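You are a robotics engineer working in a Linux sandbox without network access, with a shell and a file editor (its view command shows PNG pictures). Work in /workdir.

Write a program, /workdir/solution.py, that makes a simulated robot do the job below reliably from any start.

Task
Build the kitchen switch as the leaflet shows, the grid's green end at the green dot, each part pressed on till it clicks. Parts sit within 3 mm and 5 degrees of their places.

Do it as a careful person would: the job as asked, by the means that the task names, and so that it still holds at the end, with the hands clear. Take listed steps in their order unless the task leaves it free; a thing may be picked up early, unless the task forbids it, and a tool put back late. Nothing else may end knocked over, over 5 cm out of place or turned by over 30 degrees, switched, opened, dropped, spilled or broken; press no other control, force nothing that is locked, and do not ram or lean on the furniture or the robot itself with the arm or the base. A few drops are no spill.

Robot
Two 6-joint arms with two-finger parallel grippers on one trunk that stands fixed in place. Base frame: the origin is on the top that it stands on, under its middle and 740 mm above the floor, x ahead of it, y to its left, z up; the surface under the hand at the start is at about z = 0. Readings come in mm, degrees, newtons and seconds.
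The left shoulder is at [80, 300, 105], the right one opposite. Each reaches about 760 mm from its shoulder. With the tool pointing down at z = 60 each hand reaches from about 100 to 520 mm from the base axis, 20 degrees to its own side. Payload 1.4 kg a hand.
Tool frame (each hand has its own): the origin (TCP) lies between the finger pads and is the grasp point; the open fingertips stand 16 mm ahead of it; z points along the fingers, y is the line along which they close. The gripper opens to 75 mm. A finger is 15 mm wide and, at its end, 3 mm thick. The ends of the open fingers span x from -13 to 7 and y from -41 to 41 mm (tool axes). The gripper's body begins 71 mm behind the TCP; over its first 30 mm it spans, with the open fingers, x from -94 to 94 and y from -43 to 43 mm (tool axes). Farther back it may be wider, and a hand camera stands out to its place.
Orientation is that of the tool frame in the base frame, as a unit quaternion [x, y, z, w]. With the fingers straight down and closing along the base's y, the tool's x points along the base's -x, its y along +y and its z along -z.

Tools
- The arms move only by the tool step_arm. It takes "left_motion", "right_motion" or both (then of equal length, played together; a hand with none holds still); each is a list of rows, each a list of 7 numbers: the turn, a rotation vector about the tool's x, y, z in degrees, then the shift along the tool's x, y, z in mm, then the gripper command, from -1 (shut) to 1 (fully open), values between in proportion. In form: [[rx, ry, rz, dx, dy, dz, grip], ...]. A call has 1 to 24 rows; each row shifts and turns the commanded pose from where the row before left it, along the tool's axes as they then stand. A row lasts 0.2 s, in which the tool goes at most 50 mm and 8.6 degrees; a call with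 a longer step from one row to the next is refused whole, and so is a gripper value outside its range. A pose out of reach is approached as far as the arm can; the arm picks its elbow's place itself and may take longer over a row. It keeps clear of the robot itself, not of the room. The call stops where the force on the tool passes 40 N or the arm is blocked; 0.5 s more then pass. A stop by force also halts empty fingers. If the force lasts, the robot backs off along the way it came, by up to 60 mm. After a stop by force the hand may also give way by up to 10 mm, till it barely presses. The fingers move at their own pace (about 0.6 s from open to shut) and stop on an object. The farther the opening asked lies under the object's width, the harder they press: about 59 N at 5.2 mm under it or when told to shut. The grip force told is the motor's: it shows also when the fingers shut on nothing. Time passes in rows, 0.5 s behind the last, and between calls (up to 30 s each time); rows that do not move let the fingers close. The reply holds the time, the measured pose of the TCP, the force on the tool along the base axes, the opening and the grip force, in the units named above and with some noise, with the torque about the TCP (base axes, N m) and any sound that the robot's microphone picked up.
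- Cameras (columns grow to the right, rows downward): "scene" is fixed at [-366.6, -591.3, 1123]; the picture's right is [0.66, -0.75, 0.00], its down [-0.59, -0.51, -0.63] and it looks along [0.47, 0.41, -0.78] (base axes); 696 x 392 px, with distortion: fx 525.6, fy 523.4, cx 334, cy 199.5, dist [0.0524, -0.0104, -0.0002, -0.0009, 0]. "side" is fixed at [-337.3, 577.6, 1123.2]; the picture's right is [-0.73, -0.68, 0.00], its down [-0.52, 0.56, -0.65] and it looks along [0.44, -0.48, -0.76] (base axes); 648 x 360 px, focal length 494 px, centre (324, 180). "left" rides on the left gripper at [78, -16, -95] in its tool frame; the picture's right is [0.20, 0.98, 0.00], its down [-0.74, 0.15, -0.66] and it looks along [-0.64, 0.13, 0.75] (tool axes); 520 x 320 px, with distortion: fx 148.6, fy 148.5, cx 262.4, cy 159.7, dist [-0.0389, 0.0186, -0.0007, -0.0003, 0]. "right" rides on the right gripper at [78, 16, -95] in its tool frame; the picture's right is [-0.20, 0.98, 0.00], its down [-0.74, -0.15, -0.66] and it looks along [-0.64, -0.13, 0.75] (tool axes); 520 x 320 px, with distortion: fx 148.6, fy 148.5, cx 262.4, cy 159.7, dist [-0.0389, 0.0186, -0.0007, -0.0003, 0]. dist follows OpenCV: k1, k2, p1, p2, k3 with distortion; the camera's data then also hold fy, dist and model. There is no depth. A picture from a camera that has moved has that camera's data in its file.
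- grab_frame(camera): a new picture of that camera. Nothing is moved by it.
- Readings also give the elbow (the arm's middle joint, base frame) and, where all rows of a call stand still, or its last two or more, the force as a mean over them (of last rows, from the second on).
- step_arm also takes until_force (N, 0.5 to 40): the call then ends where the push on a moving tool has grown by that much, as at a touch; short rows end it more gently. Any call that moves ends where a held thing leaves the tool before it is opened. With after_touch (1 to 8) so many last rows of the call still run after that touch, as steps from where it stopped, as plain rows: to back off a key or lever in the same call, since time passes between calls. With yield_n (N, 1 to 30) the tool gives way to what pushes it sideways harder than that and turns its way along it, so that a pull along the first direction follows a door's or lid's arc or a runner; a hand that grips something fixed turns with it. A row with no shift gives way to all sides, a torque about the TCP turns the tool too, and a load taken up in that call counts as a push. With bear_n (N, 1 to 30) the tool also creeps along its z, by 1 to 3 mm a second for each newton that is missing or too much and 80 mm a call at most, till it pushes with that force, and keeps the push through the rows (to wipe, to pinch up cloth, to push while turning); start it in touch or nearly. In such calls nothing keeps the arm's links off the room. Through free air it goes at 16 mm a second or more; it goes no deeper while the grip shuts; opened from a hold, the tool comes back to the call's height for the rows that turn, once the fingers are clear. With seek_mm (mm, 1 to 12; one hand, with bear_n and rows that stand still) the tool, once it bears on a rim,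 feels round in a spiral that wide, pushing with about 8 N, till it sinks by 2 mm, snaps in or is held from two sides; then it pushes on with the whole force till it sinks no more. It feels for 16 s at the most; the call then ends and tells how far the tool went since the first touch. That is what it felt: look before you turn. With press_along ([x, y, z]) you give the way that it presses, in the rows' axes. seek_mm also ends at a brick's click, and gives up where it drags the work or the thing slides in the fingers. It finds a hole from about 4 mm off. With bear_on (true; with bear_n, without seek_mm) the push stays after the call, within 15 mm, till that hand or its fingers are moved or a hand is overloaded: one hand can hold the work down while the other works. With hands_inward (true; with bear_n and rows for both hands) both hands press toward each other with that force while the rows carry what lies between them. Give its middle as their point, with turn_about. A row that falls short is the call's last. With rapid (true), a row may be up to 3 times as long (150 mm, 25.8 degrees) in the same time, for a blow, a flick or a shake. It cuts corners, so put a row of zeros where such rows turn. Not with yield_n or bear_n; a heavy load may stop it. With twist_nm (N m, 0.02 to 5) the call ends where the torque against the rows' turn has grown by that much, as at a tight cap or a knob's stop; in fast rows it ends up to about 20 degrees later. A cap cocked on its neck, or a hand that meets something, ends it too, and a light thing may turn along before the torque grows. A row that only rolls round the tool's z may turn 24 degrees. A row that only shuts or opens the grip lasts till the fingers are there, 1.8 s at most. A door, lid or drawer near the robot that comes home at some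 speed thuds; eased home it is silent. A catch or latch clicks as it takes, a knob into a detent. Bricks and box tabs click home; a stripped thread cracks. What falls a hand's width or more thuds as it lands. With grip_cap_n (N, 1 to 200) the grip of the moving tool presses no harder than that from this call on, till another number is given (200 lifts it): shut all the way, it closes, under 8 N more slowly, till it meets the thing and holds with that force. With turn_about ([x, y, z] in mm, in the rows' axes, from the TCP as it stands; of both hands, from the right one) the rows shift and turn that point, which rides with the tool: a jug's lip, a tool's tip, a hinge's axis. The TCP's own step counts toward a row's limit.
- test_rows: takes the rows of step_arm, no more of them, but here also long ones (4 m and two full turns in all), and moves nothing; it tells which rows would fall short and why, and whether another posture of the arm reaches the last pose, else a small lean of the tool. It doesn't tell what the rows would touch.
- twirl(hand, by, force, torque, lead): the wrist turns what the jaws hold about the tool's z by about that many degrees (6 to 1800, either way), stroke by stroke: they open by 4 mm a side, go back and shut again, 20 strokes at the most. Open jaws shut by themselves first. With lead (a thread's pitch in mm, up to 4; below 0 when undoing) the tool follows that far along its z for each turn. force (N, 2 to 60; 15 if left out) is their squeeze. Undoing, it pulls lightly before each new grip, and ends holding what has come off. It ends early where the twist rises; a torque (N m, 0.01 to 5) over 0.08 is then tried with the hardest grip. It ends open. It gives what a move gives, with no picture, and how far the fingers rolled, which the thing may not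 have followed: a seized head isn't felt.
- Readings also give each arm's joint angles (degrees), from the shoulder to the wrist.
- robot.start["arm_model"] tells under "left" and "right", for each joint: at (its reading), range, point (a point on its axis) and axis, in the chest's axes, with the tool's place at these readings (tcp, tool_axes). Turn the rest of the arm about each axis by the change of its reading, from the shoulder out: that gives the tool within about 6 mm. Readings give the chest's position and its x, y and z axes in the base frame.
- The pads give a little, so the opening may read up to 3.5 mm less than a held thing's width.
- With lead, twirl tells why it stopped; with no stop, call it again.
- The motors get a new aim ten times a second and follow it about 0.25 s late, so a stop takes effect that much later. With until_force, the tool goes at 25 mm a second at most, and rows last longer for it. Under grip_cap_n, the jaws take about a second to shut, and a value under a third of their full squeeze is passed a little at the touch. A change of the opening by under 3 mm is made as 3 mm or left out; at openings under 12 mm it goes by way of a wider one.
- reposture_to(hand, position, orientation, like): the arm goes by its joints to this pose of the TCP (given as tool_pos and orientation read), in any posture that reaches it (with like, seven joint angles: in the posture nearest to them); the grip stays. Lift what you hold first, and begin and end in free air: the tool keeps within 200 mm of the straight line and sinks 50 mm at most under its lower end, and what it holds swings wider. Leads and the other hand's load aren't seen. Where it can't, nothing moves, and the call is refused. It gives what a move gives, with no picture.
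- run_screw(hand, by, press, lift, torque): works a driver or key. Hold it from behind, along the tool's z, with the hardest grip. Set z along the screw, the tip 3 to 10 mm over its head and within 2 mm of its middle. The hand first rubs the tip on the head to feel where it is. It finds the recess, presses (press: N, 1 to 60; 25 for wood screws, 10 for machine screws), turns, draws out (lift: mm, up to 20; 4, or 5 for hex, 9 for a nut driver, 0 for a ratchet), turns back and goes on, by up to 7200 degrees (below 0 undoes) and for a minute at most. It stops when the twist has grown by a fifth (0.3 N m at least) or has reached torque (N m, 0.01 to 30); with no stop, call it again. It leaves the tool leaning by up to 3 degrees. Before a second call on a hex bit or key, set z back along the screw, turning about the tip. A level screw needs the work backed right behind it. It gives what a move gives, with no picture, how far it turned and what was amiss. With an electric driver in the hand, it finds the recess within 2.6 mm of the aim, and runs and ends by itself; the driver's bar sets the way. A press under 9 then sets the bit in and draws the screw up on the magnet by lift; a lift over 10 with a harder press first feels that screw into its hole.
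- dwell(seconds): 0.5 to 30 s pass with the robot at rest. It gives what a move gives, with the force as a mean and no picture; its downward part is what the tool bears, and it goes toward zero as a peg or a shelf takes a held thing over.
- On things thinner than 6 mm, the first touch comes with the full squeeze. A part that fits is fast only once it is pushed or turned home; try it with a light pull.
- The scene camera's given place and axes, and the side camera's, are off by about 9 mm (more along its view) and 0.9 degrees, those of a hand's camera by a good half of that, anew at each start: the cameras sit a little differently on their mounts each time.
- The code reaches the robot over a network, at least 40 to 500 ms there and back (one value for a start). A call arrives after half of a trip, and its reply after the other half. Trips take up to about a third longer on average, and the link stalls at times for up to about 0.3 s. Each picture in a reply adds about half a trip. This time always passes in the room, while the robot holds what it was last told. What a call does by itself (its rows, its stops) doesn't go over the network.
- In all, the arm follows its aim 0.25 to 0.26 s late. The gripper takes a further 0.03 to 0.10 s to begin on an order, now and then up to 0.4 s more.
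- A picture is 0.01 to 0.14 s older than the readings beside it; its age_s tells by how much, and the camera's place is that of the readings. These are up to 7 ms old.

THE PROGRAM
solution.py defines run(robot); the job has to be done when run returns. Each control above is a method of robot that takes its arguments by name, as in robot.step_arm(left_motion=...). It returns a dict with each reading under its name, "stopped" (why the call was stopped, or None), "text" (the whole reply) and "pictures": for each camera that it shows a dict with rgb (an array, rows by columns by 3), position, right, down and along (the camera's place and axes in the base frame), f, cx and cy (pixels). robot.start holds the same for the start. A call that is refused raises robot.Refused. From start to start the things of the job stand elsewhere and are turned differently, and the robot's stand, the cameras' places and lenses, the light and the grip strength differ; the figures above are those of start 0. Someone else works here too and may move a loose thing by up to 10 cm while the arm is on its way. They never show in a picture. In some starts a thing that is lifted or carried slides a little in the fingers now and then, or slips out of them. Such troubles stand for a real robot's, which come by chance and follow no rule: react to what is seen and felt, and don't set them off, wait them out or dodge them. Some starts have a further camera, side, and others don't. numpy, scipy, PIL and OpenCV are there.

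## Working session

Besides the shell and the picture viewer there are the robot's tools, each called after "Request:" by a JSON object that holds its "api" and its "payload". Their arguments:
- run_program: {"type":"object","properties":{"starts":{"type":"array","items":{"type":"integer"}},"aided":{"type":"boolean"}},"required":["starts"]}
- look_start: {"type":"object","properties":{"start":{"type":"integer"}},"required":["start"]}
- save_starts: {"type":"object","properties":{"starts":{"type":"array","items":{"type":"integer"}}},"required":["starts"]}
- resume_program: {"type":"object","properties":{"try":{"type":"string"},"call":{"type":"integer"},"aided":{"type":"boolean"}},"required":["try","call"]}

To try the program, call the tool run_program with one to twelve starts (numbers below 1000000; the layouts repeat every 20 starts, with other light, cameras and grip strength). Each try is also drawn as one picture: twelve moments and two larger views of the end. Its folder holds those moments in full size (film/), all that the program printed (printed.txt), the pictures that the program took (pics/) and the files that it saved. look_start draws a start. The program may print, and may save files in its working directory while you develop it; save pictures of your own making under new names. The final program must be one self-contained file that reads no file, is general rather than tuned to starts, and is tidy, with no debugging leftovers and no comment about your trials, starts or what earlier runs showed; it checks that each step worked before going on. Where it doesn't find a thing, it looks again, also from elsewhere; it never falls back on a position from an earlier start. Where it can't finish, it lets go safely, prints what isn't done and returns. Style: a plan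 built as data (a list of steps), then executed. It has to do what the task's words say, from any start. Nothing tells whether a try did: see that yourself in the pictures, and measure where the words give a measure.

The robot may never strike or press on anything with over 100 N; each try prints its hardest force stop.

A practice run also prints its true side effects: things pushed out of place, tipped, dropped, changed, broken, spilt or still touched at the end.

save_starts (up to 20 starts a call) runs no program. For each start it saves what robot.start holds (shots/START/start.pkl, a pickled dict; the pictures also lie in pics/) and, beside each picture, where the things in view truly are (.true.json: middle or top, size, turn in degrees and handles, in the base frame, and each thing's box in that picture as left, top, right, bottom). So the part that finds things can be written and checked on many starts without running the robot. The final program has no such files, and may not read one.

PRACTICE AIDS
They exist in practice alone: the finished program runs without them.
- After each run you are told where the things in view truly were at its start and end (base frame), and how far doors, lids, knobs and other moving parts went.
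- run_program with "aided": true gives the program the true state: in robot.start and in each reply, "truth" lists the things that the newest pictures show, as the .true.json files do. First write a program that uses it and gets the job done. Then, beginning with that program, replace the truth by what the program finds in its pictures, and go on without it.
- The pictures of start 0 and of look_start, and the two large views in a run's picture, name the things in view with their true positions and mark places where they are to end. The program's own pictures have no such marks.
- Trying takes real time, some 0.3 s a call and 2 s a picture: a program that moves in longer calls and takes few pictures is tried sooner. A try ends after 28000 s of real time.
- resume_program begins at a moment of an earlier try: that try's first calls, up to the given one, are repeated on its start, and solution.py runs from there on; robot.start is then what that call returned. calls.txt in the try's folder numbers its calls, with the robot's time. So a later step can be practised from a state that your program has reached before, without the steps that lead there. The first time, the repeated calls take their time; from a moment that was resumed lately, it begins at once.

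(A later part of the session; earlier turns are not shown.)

View /workdir/v/a.png

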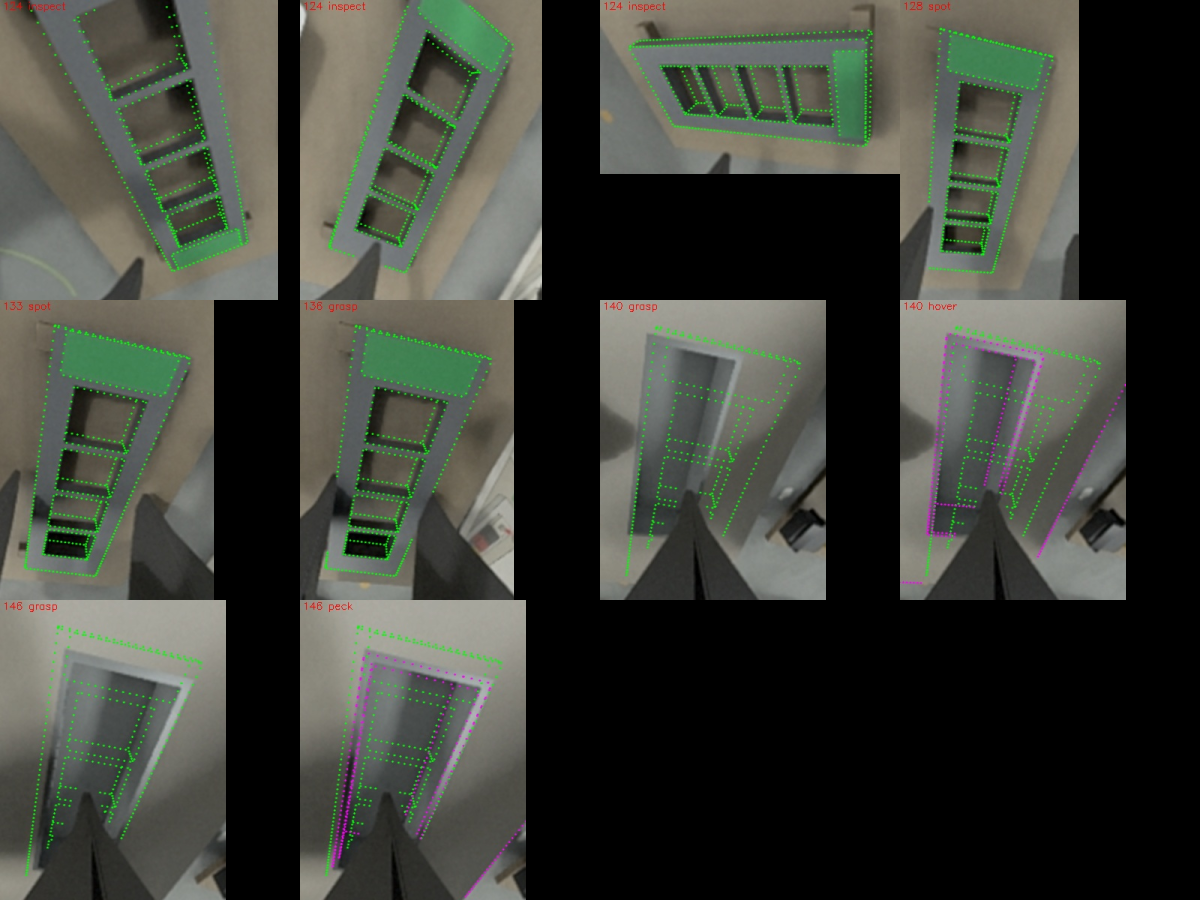

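```bash
cd /workdir; ls; wc -l src/*
```

```text
dev
pics
runs
shots
solution.py
src
start0
v
      0 src/__pycache__
     70 src/s10_parts.py
    219 src/s11_plan.py
    132 src/s12_scout.py
    202 src/s13_fit.py
     56 src/s14_job.py
    155 src/s1_geo.py
    129 src/s2_solid.py
     79 src/s3_models.py
    142 src/s4_view.py
    121 src/s5_search.py
    312 src/s6_arm.py
    153 src/s7_room.py
    128 src/s8_calib.py
    116 src/s9_survey.py
   2014 total
```

```bash
cd /workdir; cat src/s13_fit.py src/s14_job.py
```

```text
from s12_scout import *  # DEV


# ------------------------------------------------------------------------------- handling

HOVER = 28.0
GRIPPED, SLIPPED = spread(1, 0.4, 1, 0.7, 1.5, 0.7), spread(4, 0.5, 4, 1, 12, 1)
FINGERTIPS = np.array([2.4, 0, 15.5])
PECKS = [(0, 0), (0, 0)] + [(r * np.cos(a), r * np.sin(a)) for r, a in zip(np.linspace(0.5, 2, 16), np.arange(16) * 2.4)]


def footprint(shape, low):
    """The corners of a shape's outline, at a height."""
    x, y, _ = shape.size / 2
    return np.array([(a * x, b * y, low) for a in (-1, 1) for b in (-1, 1)])


class Fitter:
    """Takes parts, carries them, sets them in and presses them home."""

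    def __init__(self, room, scout):
        self.room, self.scout, self.barred = room, scout, []

    def plan(self, part):
        planner = Planner(self.room, self.scout.block, part, self.barred)
        leg = planner.first_leg()
        note("  plan %.2f" % planner.best[0], *["%s%+d(z%d o%d)" % (planner.holds[c][0].name[0], angle_between((planner.poses[r] @ planner.holds[c][1].pose)[:3, 2], -UP) * np.sign((planner.poses[r] @ planner.holds[c][1].pose)[2, 0] + 1e-4), apply(planner.poses[r], part.shape.corners)[:, 2].min() + .5, planner.holds[c][1].opening) for r, c in planner.best[1]])  # DEV
        return leg

    def hover(self, arm, tool, height):
        goal = arm.joints_for(tool)
        if joint_room(goal) < 1:
            raise Trouble(f"the {arm.name} arm can't reach that far")
        self.room.make_room_for(arm)
        self.room.travel(arm, arm.raised(goal, height))

    def spot(self, part, pose, views):
        """Corrects a lying part's pose by the views of the hand that is about to take it."""
        others = self.scout.blockers(part)
        fit = Fit(part.shape, part.pose, views, spread(1, 1, 1, 1.2, 1.2, 1.2), NEAR[1:], others, pose, VIEW_SLACK * 4)
        note("   spot %.2f %.2f" % (fit.score, fit.matches[0].share), untwist(inv(pose) @ fit.pose, part.shape.middle))  # DEV
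        shot("spot", views[-1:], [(part.shape, fit.pose)])  # DEV
        if fit.score < 0.08 or part.shape.mismatch(pose, fit.pose) > 7:
            raise Trouble(f"the {part.name} isn't seen where it should be")
        part.pose = fit.pose

    def take(self, part):
        self.scout.inspect(part)
        arm, pose, grasp, _, _ = self.plan(part)
        part.pose = pose
        self.barred.append((arm, pose @ grasp.pose))
        arm.set_opening(grasp.opening)
        self.hover(arm, pose @ grasp.pose, 45)
        above = arm.look()
        self.spot(part, pose, [above])
        pads = np.array([FINGERTIPS + (0, y, z) for y in (-25, 25) for z in (0, -20)])
        for attempt in range(3):
            arm.descend(arm.line_up(arm.joints_for(part.pose @ grasp.pose), pads, 1.0), 1.0)
            self.spot(part, pose, [above, arm.look()])
            miss = apply(inv(part.pose) @ arm.tool, FINGERTIPS) - apply(grasp.pose, FINGERTIPS)
            note("   miss", miss)  # DEV
            if (np.abs(miss) < np.array([2.4, 3.5, 1.7]) * (1 + attempt / 3)).all():
                break
            arm.lift(40)
        else:
            raise Trouble(f"the fingers didn't get round the {part.name}")
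        held = inv(arm.tool) @ part.pose
        arm.set_opening(0)
        note("   opening", arm.opening, grasp.width)  # DEV
        if not -4.5 < arm.opening - grasp.width < 1.5:
            arm.set_opening(grasp.opening)
            arm.lift(45)
            raise Trouble(f"the {part.name} wasn't caught well")
        arm.held, part.held_opening = part, grasp.opening
        arm.grasp = self.first_grasp = inv(grasp.pose) @ twist(untwist(grasp.pose @ held) * (1, 0, 1, 0, 1, 0))
        arm.lift(45)
        self.check_grasp(arm, arm.look())
        self.barred.pop()

    def check_grasp(self, arm, view):
        """Measures how the part sits in the fingers."""
        part = arm.held
        guess = view.tool @ self.first_grasp
        fit = Fit(part.shape, guess, [view], GRIPPED, NEAR[2:], slack=RIGID)
        slip = Fit(part.shape, guess, [view], SLIPPED, NEAR, slack=RIGID)  # DEV
        note("   slip? %.2f" % slip.score, untwist(inv(guess) @ slip.pose, part.shape.middle))  # DEV
        note("   grasp %.2f %.2f" % (fit.score, fit.matches[0].share), untwist(inv(guess) @ fit.pose, part.shape.middle), arm.opening)  # DEV
        shot("grasp", [view], [(part.shape, fit.pose)])  # DEV
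        arm.grasp, part.pose = inv(view.tool) @ fit.pose, fit.pose

    def let_go(self, arm):
        part = arm.held
        arm.relax()
        part.pose, arm.held = arm.tool @ arm.grasp, None
        arm.set_opening(part.held_opening)
        arm.lift(45)

    def carry(self, arm):
        leg = self.plan(arm.held)
        if leg.final:
            self.set_in(arm, inv(self.scout.block.pose) @ leg.stop)
        else:
            self.put_down(arm, leg.stop)

    def put_down(self, arm, rest):
        part = arm.held
        self.hover(arm, rest @ inv(arm.grasp), 35)
        self.check_grasp(arm, arm.look())
        goal = arm.line_up(arm.joints_for(rest @ inv(arm.grasp)), apply(arm.grasp, footprint(part.shape, 0)), 2.0)
        arm.lower(arm.raised(goal, -4))
        note("   put down", untwist(inv(rest) @ arm.tool @ arm.grasp, part.shape.middle), (arm.tool @ arm.grasp)[2, 3] - rest[2, 3])  # DEV
        self.let_go(arm)

    def set_in(self, arm, seat):
        part, block = arm.held, self.scout.block
        mouth = shift(0, 0, part.entry) @ seat
        self.hover(arm, block.pose @ mouth @ inv(arm.grasp), HOVER)
        for x, y in PECKS:
            view = arm.look()
            self.check_grasp(arm, view)
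            seen = self.scout.block_in(view, [(part.shape, part.pose)])
            if seen is None:
                self.scout.find_block()
                raise Trouble("the block has moved")
            shot("hover", [view], [(part.shape, part.pose), (block.shape, seen)])  # DEV
            goal = arm.joints_for(seen @ shift(x, y, 0) @ mouth @ inv(arm.grasp))
            goal = arm.line_up(goal, apply(arm.grasp, footprint(part.shape, part.shape.corners[:, 2].min())), 0.5)
            arm.lower(arm.raised(goal, -min(part.entry + 4, 12)))
            off = untwist(inv(seen @ seat) @ arm.tool @ arm.grasp)
            note("   peck %.1f %.1f" % (x, y), off, "lead", arm.aim - arm.joints)  # DEV
            view = arm.look(); g = arm.grasp; self.check_grasp(arm, view); b = self.scout.block_in(view, [(part.shape, part.pose)]); arm.grasp = g  # DEV
            if b is not None: note("   SEEN", untwist(inv(b @ seat) @ part.pose)); shot("peck", [view], [(part.shape, part.pose), (block.shape, b)])  # DEV
            if off[2] < max(0.65 * part.entry, part.entry - 5):
                break
            arm.lift(HOVER * 0.6)
        else:
            raise Trouble(f"the {part.name} doesn't go in")
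        clicks = arm.clicks
        if part.entry > 8:
            line = [arm.joints_for(seen @ shift(0, 0, height) @ seat @ inv(arm.grasp)) for height in np.linspace(off[2], 0, 5)[1:]]
            arm.follow(line, 5, free=False)
            note("   slid", untwist(inv(seen @ seat) @ arm.tool @ arm.grasp), "lead", arm.aim - arm.joints)  # DEV
            self.push(arm, apply(seen @ seat, (0, 0, 5)), (6,), clicks)
        self.let_go(arm)
        if arm.clicks == clicks:
            self.press(part)
        else:
            self.confirm(part, arm)

    def push(self, arm, point, forces, clicks):
        """Pushes harder and harder till there is a new click."""
        base = arm.joints
        for force in forces:
            if arm.clicks > clicks or arm.bear(base, point, force)["stopped"]:
                break
            note("    push", force, arm.tool[:3, 3], arm.force)  # DEV
        arm.relax()

    def press(self, part):
        """Presses a part that stands in its place home with the fingertips."""
        block, (opening, top) = self.scout.block, part.tips
        local = [part.seat @ shift(0, 0, top) @ yaw @ DOWNWARD @ shift(*-FINGERTIPS) for yaw in yaws(0, 360, 180)]
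        arm, tool = max(itertools.product(self.room.arms, local),
                        key=lambda pair: min(joint_room(pair[0].joints_for(block.pose @ pair[1])), 15) + (pair[0].name == part.hand))
        arm.set_opening(opening)
        self.hover(arm, block.pose @ tool, HOVER + part.entry / 2)
        seen = self.scout.block_in(arm.look(), [(part.shape, part.pose)])
        if seen is None:
            self.scout.find_block()
            raise Trouble("the block has moved")
        clicks = arm.clicks
        goal = arm.line_up(arm.joints_for(seen @ shift(0, 0, 2) @ tool), FINGERTIPS + np.array([(0, -15, 0), (0, 15, 0)]), 0.9)
        arm.lower(arm.raised(goal, -4))
        note("   touch", untwist(inv(seen @ tool) @ arm.tool, FINGERTIPS), "lead", arm.aim - arm.joints)  # DEV
        self.push(arm, apply(arm.tool, FINGERTIPS), range(8, 45, 6), clicks)
        note("   pressed", untwist(inv(seen @ tool) @ arm.tool, FINGERTIPS))  # DEV
        arm.lift(45)
        self.confirm(part, arm)

    def confirm(self, part, arm):
        block = self.scout.block
        arm.set_opening(FULL_OPENING)
        views = self.room.tour(arm, self.room.viewpoints(arm, apply(block.pose @ part.seat, (0, 0, 8)), (130, 160), 3, 32))
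        pose = block.pose @ part.seat
        frame = Fit(block.shape, block.pose, views, STANDING, NEAR, [(part.shape, pose)]).pose
        fit = Fit(part.shape, frame @ part.seat, views, RESTING, NEAR, [(block.shape, frame @ shift(0, 0, -0.3))])
        note("  CONFIRM", part.name, "%.2f" % fit.score, untwist(inv(frame @ part.seat) @ fit.pose), "block", untwist(inv(block.pose) @ frame), "clicks", arm.clicks)  # DEV
        shot("confirm", views[:2], [(part.shape, fit.pose)])  # DEV
        block.pose = stood(frame)
        self.scout.add_to_block(part)

    def fit(self, part):
        """Brings a part to its seat, by way of as many rests as it takes."""
        for _ in range(12):
            holders = [arm for arm in self.room.arms if arm.held is part]
            if holders:
                self.carry(*holders)
            else:
                self.take(part)
            if part.fitted:
                return
        raise Trouble(f"the {part.name} didn't get to its place")
from s13_fit import *  # DEV


# -------------------------------------------------------------------------------- the job

Step = namedtuple("Step", "action subject attempts")
PLAN = [Step("survey", None, 4),
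        Step("fit", "grid", 8),
        Step("fit", "dimmer", 8),
        Step("fit", "black switch", 8),
        Step("fit", "red switch", 8),
        Step("fit", "fuse module", 8),
        Step("fit", "cover", 8),
        Step("fit", "fuse carrier", 8),
        Step("fit", "knob", 8)]


class Job:
    """Carries out the steps of the plan."""

    def __init__(self, robot):
        self.room = Room([Arm(robot, name) for name in SIDES])
        self.parts = {part.name: part for part in make_parts()}
        self.scout = Scout(robot, self.room, list(self.parts.values()))
        self.fitter = Fitter(self.room, self.scout)

    def survey(self, _):
        self.scout.map_room()

    def fit(self, name):
        self.fitter.fit(self.parts[name])

    def attempt(self, step):
        """Tells whether the step worked in one of its attempts."""
        for _ in range(step.attempts):
            note("STEP", step.action, step.subject)  # DEV
            try:
                getattr(self, step.action)(step.subject)
                return True
            except Trouble as trouble:
                print(trouble)
                note("TROUBLE", trouble)  # DEV
        return False

    def clear_hands(self):
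        for arm in self.room.arms:
            self.room.park(arm)


def run(robot):
    job = Job(robot)
    for number, step in enumerate(PLAN):
        if not job.attempt(step):
            print("Not done:", ", ".join(f"{step.action} {step.subject or ''}".strip() for step in PLAN[number:]))
            break
    job.clear_hands()
```

```bash
cd /workdir; cat src/s1_geo.py src/s2_solid.py src/s3_models.py
```

```text
"""Builds the kitchen switch of the leaflet on its mounting block.

Each arm first calibrates itself on the block and on its own fingers. Things are found by
fitting solid models to the edges in the hand cameras' pictures. Every part is then carried
to its place in one or more planned grasps, set in by eye and pressed till it clicks.
Lengths are in mm, angles in degrees, poses are 4 x 4 matrices.
"""
import copy
import itertools
from collections import namedtuple
from functools import cached_property, lru_cache

import cv2
import numpy as np
from scipy.linalg import block_diag, eigh
from scipy.spatial import ConvexHull

# ------------------------------------------------------------------------------- geometry

UP = np.array([0.0, 0.0, 1.0])
DOWNWARD = np.diag([-1.0, 1.0, -1.0, 1.0])


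def unit(v):
    return np.asarray(v, float) / np.linalg.norm(v)


def shift(x, y, z):
    pose = np.eye(4)
    pose[:3, 3] = x, y, z
    return pose


def turn(x, y, z):
    """The pose that turns by a rotation vector."""
    pose = np.eye(4)
    pose[:3, :3] = cv2.Rodrigues(np.radians([float(x), y, z]))[0]
    return pose


def inv(pose):
    out = np.eye(4)
    out[:3, :3] = pose[:3, :3].T
    out[:3, 3] = -pose[:3, 3] @ pose[:3, :3]
    return out


def apply(pose, points):
    return np.asarray(points, float) @ pose[:3, :3].T + pose[:3, 3]


def twist(x, about=(0, 0, 0)):
    """The pose that shifts a point by x[:3] and turns about it by x[3:]."""
    pose = turn(*x[3:])
    pose[:3, 3] = x[:3] + np.asarray(about) - pose[:3, :3] @ about
    return pose


def untwist(pose, about=(0, 0, 0)):
    r = pose[:3, :3]
    sine = np.array([r[2, 1] - r[1, 2], r[0, 2] - r[2, 0], r[1, 0] - r[0, 1]]) / 2
    angle = np.arctan2(np.linalg.norm(sine), (np.trace(r) - 1) / 2)
    vector = sine / np.sinc(angle / np.pi) if angle < 3 else cv2.Rodrigues(r)[0].ravel()
    return np.concatenate([apply(pose, about) - about, np.degrees(vector)])


def apart(a, b, about=(0, 0, 0)):
    """Distance and angle between two poses."""
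    x = untwist(inv(a) @ b, about)
    return np.linalg.norm(x[:3]), np.linalg.norm(x[3:])


def bearing(v):
    return np.degrees(np.arctan2(v[1], v[0]))


def angle_between(a, b):
    return np.degrees(np.arccos(np.clip(unit(a) @ unit(b), -1, 1)))


def spread(*sigmas):
    """The information matrix of independent errors."""
    return np.diag(1 / np.square(np.array(sigmas, float)))


# ----------------------------------------------------------------------------- kinematics

SIDES = {"left": 1, "right": -1}
JOINT_LOW = np.array([-148.0, -88, 2, -88, 2, -118])
JOINT_HIGH = np.array([173.0, 118, 175, 88, 178, 118])
UPPER_ARM, FOREARM, WRIST = 264.0, (245.0, 0.0, 60.0), 74.0
HAND = shift(166.3, 0, -44) @ turn(0, 90, 0)
LINK_MASSES = ((0.0, (0, 0, 0)), (1.2, (0, 0, 132)), (1.0, (122, 0, 50)),
               (0.45, (60, 0, 50)), (0.4, (35, 0, 0)), (0.7, (86, 0, -6)))


def shoulder(side):
    return np.array([60.0, 300.0 * side, 105.0])


def joint_axes(side):
    return np.array([(0, 0, -side), (0, 1, 0), (0, 1, 0), (0, 1, 0), (0, 0, side), (-side, 0, 0)])


def links(side, q):
    """The frames of the six links."""
    origins = (shoulder(side), (20, 0, 0), (0, 0, UPPER_ARM), FOREARM, (WRIST, 0, 0), (0, 0, 0))
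    frames = [np.eye(4)]
    for origin, axis, angle in zip(origins, joint_axes(side), q - np.array([0, 0, 90, 0, 90, 0])):
        step = turn(*axis * angle)
        step[:3, 3] = origin
        frames.append(frames[-1] @ step)
    return np.array(frames[1:])


def forward(side, q):
    return links(side, q)[-1] @ HAND


def inverse(side, tool):
    """The joint angles for a tool pose; NaN where it is out of reach."""
    hand = tool @ inv(HAND)
    wrist = hand[:3, 3] - shoulder(side)
    swing = bearing(wrist)
    r = (turn(0, 0, -swing) @ hand)[:3, :3]
    pitch, yaw = np.arctan2(-r[2, 0], r[0, 0]), np.arcsin(np.clip(r[1, 0], -1, 1))
    out = np.hypot(*wrist[:2]) - 20 - WRIST * np.cos(pitch)
    up = wrist[2] + WRIST * np.sin(pitch)
    span = np.hypot(out, up)
    cosine = (UPPER_ARM ** 2 + span ** 2 - np.dot(FOREARM, FOREARM)) / (2 * UPPER_ARM * span)
    if abs(cosine) > 1:
        return np.full(6, np.nan)
    lift = np.arctan2(out, up) - np.arccos(cosine)
    fore = (np.arctan2(UPPER_ARM * np.cos(lift) - up, out - UPPER_ARM * np.sin(lift))
            + np.arctan2(FOREARM[2], FOREARM[0]))
    roll = np.arctan2(-r[1, 2], r[1, 1])
    return np.degrees([-side * np.radians(swing), lift, fore - lift + np.pi / 2, pitch - fore,
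                       np.pi / 2 + side * yaw, -side * roll])


def joint_room(q):
    """How far the nearest joint is from its limit."""
    return np.nan_to_num(np.minimum(q - JOINT_LOW, JOINT_HIGH - q).min(), nan=-99)


def world_axes(side, frames):
    return np.einsum("nij,nj->ni", frames[:, :3, :3], joint_axes(side))


def gravity_torques(side, q):
    frames = links(side, q)
    masses = np.array([mass for mass, _ in LINK_MASSES])
    centres = np.array([apply(frame, at) for frame, (_, at) in zip(frames, LINK_MASSES)])
    levers = [masses[j:] @ (centres[j:] - frames[j, :3, 3]) for j in range(6)]
    return (world_axes(side, frames) * np.cross(levers, -0.00981 * UP)).sum(1)
from s1_geo import *  # DEV


# --------------------------------------------------------------------------- solid models

class Solid:
    """A convex piece of one colour."""

    def __init__(self, paint, points):
        points = np.asarray(points, float)
        hull = ConvexHull(points)
        _, first = np.unique(hull.equations.round(4) + 0.0, axis=0, return_index=True)
        self.paint, self.planes, self.corners = paint, hull.equations[first], points[hull.vertices]

    def placed(self, pose):
        return Solid(self.paint, apply(pose, self.corners))

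    def edges(self):
        """Both ends of each edge and the normals of the faces that meet in it."""
        on = np.abs(self.corners @ self.planes[:, :3].T + self.planes[:, 3]) < 1e-3
        for i, j in zip(*np.nonzero(np.triu(on.astype(int) @ on.T >= 2, 1))):
            first, second = self.planes[on[i] & on[j]][:2, :3]
            yield self.corners[i], self.corners[j], first, second


def loft(paint, *levels, at=(0, 0)):
    """A piece with a rectangle (length, width, height) at each level."""
    return Solid(paint, [(at[0] + a * x / 2, at[1] + b * y / 2, z)
                         for x, y, z in levels for a in (-1, 1) for b in (-1, 1)])


def box(paint, x, y, low, high, at=(0, 0)):
    return loft(paint, (x, y, low), (x, y, high), at=at)


def drum(paint, *levels, at=(0, 0), sides=20):
    """A round piece with a (diameter, height) at each level."""
    angles = np.arange(sides) * 2 * np.pi / sides
    return Solid(paint, [(at[0] + d / 2 * np.cos(a), at[1] + d / 2 * np.sin(a), z)
                         for d, z in levels for a in angles])


def ring(paint, outer, inner, low, high):
    """Four walls round a rectangular opening."""
    (x, y), (u, v) = outer, inner
    return ([box(paint, x, (y - v) / 2, low, high, (0, k * (y + v) / 4)) for k in (-1, 1)]
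            + [box(paint, (x - u) / 2, v, low, high, (k * (x + u) / 4, 0)) for k in (-1, 1)])


class Shape:
    """A thing made of convex pieces, alike in `folds` turns about z; its edges are sampled every `step` mm."""

    def __init__(self, solids, step, folds=1):
        self.solids, self.step = solids, step
        self.symmetries = [turn(0, 0, 360 * i / folds) for i in range(folds)]
        self.paints = np.array([solid.paint for solid in solids])
        self.planes = np.vstack([solid.planes for solid in solids]).astype(np.float32)
        self.first = np.cumsum([0] + [len(solid.planes) for solid in solids[:-1]])
        self.corners = np.vstack([solid.corners for solid in solids])
        self.size = np.ptp(self.corners, axis=0)
        self.middle = self.corners.min(0) + self.size / 2
        self.radius = np.linalg.norm(self.corners - self.middle, axis=1).max()

    @cached_property
    def hull(self):
        return Shape([Solid("", self.corners)], self.step)

    def heights(self, points):
        return np.asarray(points, np.float32) @ self.planes[:, :3].T + self.planes[:, 3]

    def gaps(self, points):
        """The distance of each point from each piece (never too large; below zero inside)."""
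        return np.maximum.reduceat(self.heights(points), self.first, axis=-1)

    def crossings(self, start, end):
        """How far along each line it enters each piece; infinite where it doesn't."""
        a, b = self.heights(start) + 0.04, self.heights(end) + 0.04
        t = a / np.where(np.abs(a - b) < 1e-6, 1e-6, a - b)
        enter = np.maximum.reduceat(np.where(a > 0, np.where(b > 0, 2, t), 0), self.first, axis=-1)
        leave = np.minimum.reduceat(np.where(b > 0, t, 1), self.first, axis=-1)
        return np.where(enter < leave, enter, np.inf)

    def hides(self, points, eye):
        return np.isfinite(self.crossings(points, eye)).any(-1)

    @cached_property
    def lines(self):
        """Points on the edges: place, direction, both normals, roundness and weight."""
        rows = []
        for solid in self.solids:
            for a, b, first, second in solid.edges():
                length = np.linalg.norm(b - a)
                count = max(1, round(length / self.step))
                rows += [[*(a + (b - a) * t), *(b - a) / length, *first, *second, length / count]
                         for t in (np.arange(count) + 0.5) / count if length > 0.5]
        *vectors, length = np.split(np.array(rows), [3, 6, 9, 12], axis=1)
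        place, along, first, second = vectors
        angles = np.radians(np.arange(7, 360, 15))[:, None, None]
        gaps = self.gaps(place + 0.3 * (first * np.cos(angles) + np.cross(along, first) * np.sin(angles)))
        around = np.where(gaps.min(-1) < 1e-4, self.paints[gaps.argmin(-1)], "").T
        filled = (around != "").mean(1)
        two_tone = np.array([len(set(paints) - {""}) > 1 for paints in around])
        rounded = (first * second).sum(1) > 0.93
        _, once = np.unique((place * 2 + 0.137).round(), axis=0, return_index=True)
        keep = (filled < 1) & (two_tone | rounded | (filled != 0.5)) & np.isin(np.arange(len(place)), once)
        weight = length[:, 0] * np.where(two_tone | (filled <= 0.5), 1, 0.4)
        return [column[keep] for column in (place, along, first, second, rounded, weight)]

    def outline(self, eye):
        """Place, direction and weight of the edge points that can be seen from the eye."""
        place, along, first, second, rounded, weight = self.lines
        sight = eye - place
        seen = ~rounded | ((sight * first).sum(1) * (sight * second).sum(1) < 0)
        seen[seen] = ~self.hides(place[seen], eye)
        return place[seen], along[seen], weight[seen]

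    def patches(self, eye):
        """Spots of the surface that the eye sees, and their paints."""
        across = np.linalg.svd([eye - self.middle])[2][1:]
        steps = np.arange(-self.radius, self.radius, 1.5 * self.step)
        rays = 2 * (self.middle + np.stack(np.meshgrid(steps, steps), axis=-1).reshape(-1, 2) @ across - eye)
        reach = self.crossings(eye, eye + rays)
        hit = np.isfinite(reach.min(1))
        return eye + rays[hit] * reach.min(1)[hit, None], self.paints[reach[hit].argmin(1)]

    def mismatch(self, a, b):
        """How far the corners lie apart between two poses, symmetry aside."""
        corners = apply(inv(a) @ b, self.corners)
        return min(np.linalg.norm(apply(pose, self.corners) - corners, axis=1).max() for pose in self.symmetries)
from s2_solid import *  # DEV


BOARD_TOP, BLOCK_TOP = 9.0, 45.0

BLOCK = Shape(ring("beige", (230, 140), (117.6, 45.6), 32, BLOCK_TOP) + ring("wood", (230, 140), (117.6, 45.6), 0, 32)
              + ring("grey", (117.6, 45.6), (111.6, 39.6), 0, BLOCK_TOP) + [box("grey", 111.6, 39.6, 0, 9)]
              + [drum("green", (15.6, BLOCK_TOP), (15.6, BLOCK_TOP + 0.1), at=(-92, 0))], 3)
MODULE_BOARD = Shape([box("wood", 200, 220, 1, BOARD_TOP)]
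                     + [wall.placed(shift(55, 50, 0)) for wall in ring("wood", (32, 40), (10.6, 18.4), BOARD_TOP, 25)], 3)
FRAME_BOARD = Shape([box("wood", 200, 220, 1, BOARD_TOP)]
                    + [box("wood", 8, 60, BOARD_TOP, 17, (k * 55.4, 45)) for k in (-1, 1)], 3)
LEAFLET = Shape([Solid("white", [(x, y + thick, z) for x in (-210, 210) for y, z in ((0, 0), (143, 264)) for thick in (0, 3)])], 6)


def module(paint, top):
    """A module, its origin under its flange."""
    return Shape([loft("dark", (16.8, 23.8, -23.85), (21.1, 28.1, -18.9), (21.1, 28.1, 0)), box(paint, 22.8, 37.5, 0, 2.3)] + top, 1.5, 2)


HEAD, HEAD_TOP, PITCH = (22.8, 29.7), 13.3, 24.5
WINDOWS = (3 * PITCH + 21.6, 28.5)
DIMMER = module("white", [box("white", *HEAD, 2.3, HEAD_TOP), drum("metal", (5.8, HEAD_TOP), (5.8, 21.2), (2.6, 24), sides=18)])
BLACK_SWITCH, RED_SWITCH = (module(paint, [box(paint, *HEAD, 2.3, HEAD_TOP), box(paint, 15.8, 23.8, HEAD_TOP, 15.8)])
                            for paint in ("dark", "red"))
FUSE_MODULE = module("blue", ring("blue", HEAD, (10.2, 18.4), 2.3, HEAD_TOP))
CARRIER = Shape([box("yellow", 14.4, 23.7, 0, 8.2), loft("yellow", (5.8, 14.3, -14.8), (9.7, 18.2, -11.8), (9.7, 18.2, 0))], 1.2, 2)
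KNOB = Shape([drum("white", (21.1, 0), (21.1, 15.6), sides=24)], 1.5, 24)
GRID = Shape(ring("grey", (127, 48.1), WINDOWS, 0, 8) + ring("grey", (111, 39), WINDOWS, -5, 0)
             + [box("grey", PITCH - 21.6, WINDOWS[1], -3.5, 8, (k * PITCH, 0)) for k in (-1, 0, 1)]
             + [box("green", 12.8, 40, 8, 8.1, (-57, 0))], 2.5)
COVER = Shape(ring("white", (146.2, 58.4), (97.5, 30.7), 11.6, 13.6) + ring("white", (146.2, 58.4), (140, 52), 0, 11.6), 2.5, 2)

# The hand, in the tool's frame. A finger's levels: z, far x, inner y and outer y beyond half the opening.
FINGER = np.array([(15.5, -1, -0.85, 3.1), (6.8, -11.4, -0.25, 4.1), (-11.2, -29.6, 0.95, 7.5),
                   (-53.3, -68, 3.8, 25.4), (-75, -94, 5.3, 25.4)])
FINGER_FRONT = 5.8
MOUNTS = {1: shift(78, -16, -94.5) @ turn(-34.35, -28, 74.7), -1: shift(78, 16, -94.5) @ turn(-29.5, -36.3, 96.85)}
FULL_OPENING = 75.0


def finger_solids(opening, levels, grown=0.0):
    return [Solid("dark", [(x, k * (opening / 2 + y), z + grown) for z, back, inner, outer in pair
                           for x in (back - grown, FINGER_FRONT + grown) for y in (inner - grown, outer + grown)])
            for k in (-1, 1) for pair in zip(levels, levels[1:])]


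@lru_cache(maxsize=8)
def finger_outline(opening):
    """The fingers with only those edges that their own camera sees well."""
    shape = Shape(finger_solids(opening, FINGER[:-1]), 2)
    place, along = shape.lines[:2]
    keep = ((place[:, 0] > -5) | (place[:, 2] > -36)) & ((np.abs(along[:, 2]) > 0.3) | (place[:, 2] > 12))
    shape.lines = [column[keep] for column in shape.lines]
    return shape


@lru_cache(maxsize=64)
def hand_blind(opening, grown):
    """What of the hand blocks its camera's sight."""
    return Shape(finger_solids(opening, FINGER, grown) + [box("dark", 104, 150, -200, -68, (-42, 0))], 9)


@lru_cache(maxsize=256)
def hand_balls(side, opening):
    """Balls (x, y, z, radius) that cover the hand, with more to spare far from its tip."""
    balls = []
    for z in (16, 13, 10, 6.5, 3, -1, -5, -10, -16, -23, -31, -41, -53, -65, -75):
        back, inner, outer = (np.interp(-z, -FINGER[:, 0], FINGER[:, i]) for i in (1, 2, 3))
        count = 2 + int((FINGER_FRONT - back) / (6 - min(z, 0) / 5))
        balls += [(x, k * (opening / 2 + y), z, 0) for x in np.linspace(back - 1, FINGER_FRONT + 0.5, count)
                  for y in (max(inner, 0), outer) for k in (-1, 1)]
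    balls += [(x, y, -86, 16) for x in np.linspace(-78, -2, 5) for y in np.linspace(-32, 32, 4)]
    balls += [(-44, 0, z, 36) for z in (-115, -140, -165)]
    camera = MOUNTS[side][:3, 3]
    balls += [(*camera, 24)] + [(*camera + (np.array([-15, 0, -125]) - camera) * t, 9) for t in (0.3, 0.45, 0.6, 0.8)]
    balls = np.array(balls)
    balls[:, 3] += 0.025 * np.linalg.norm(balls[:, :3] - (0, 0, 10), axis=1)
    return balls
```

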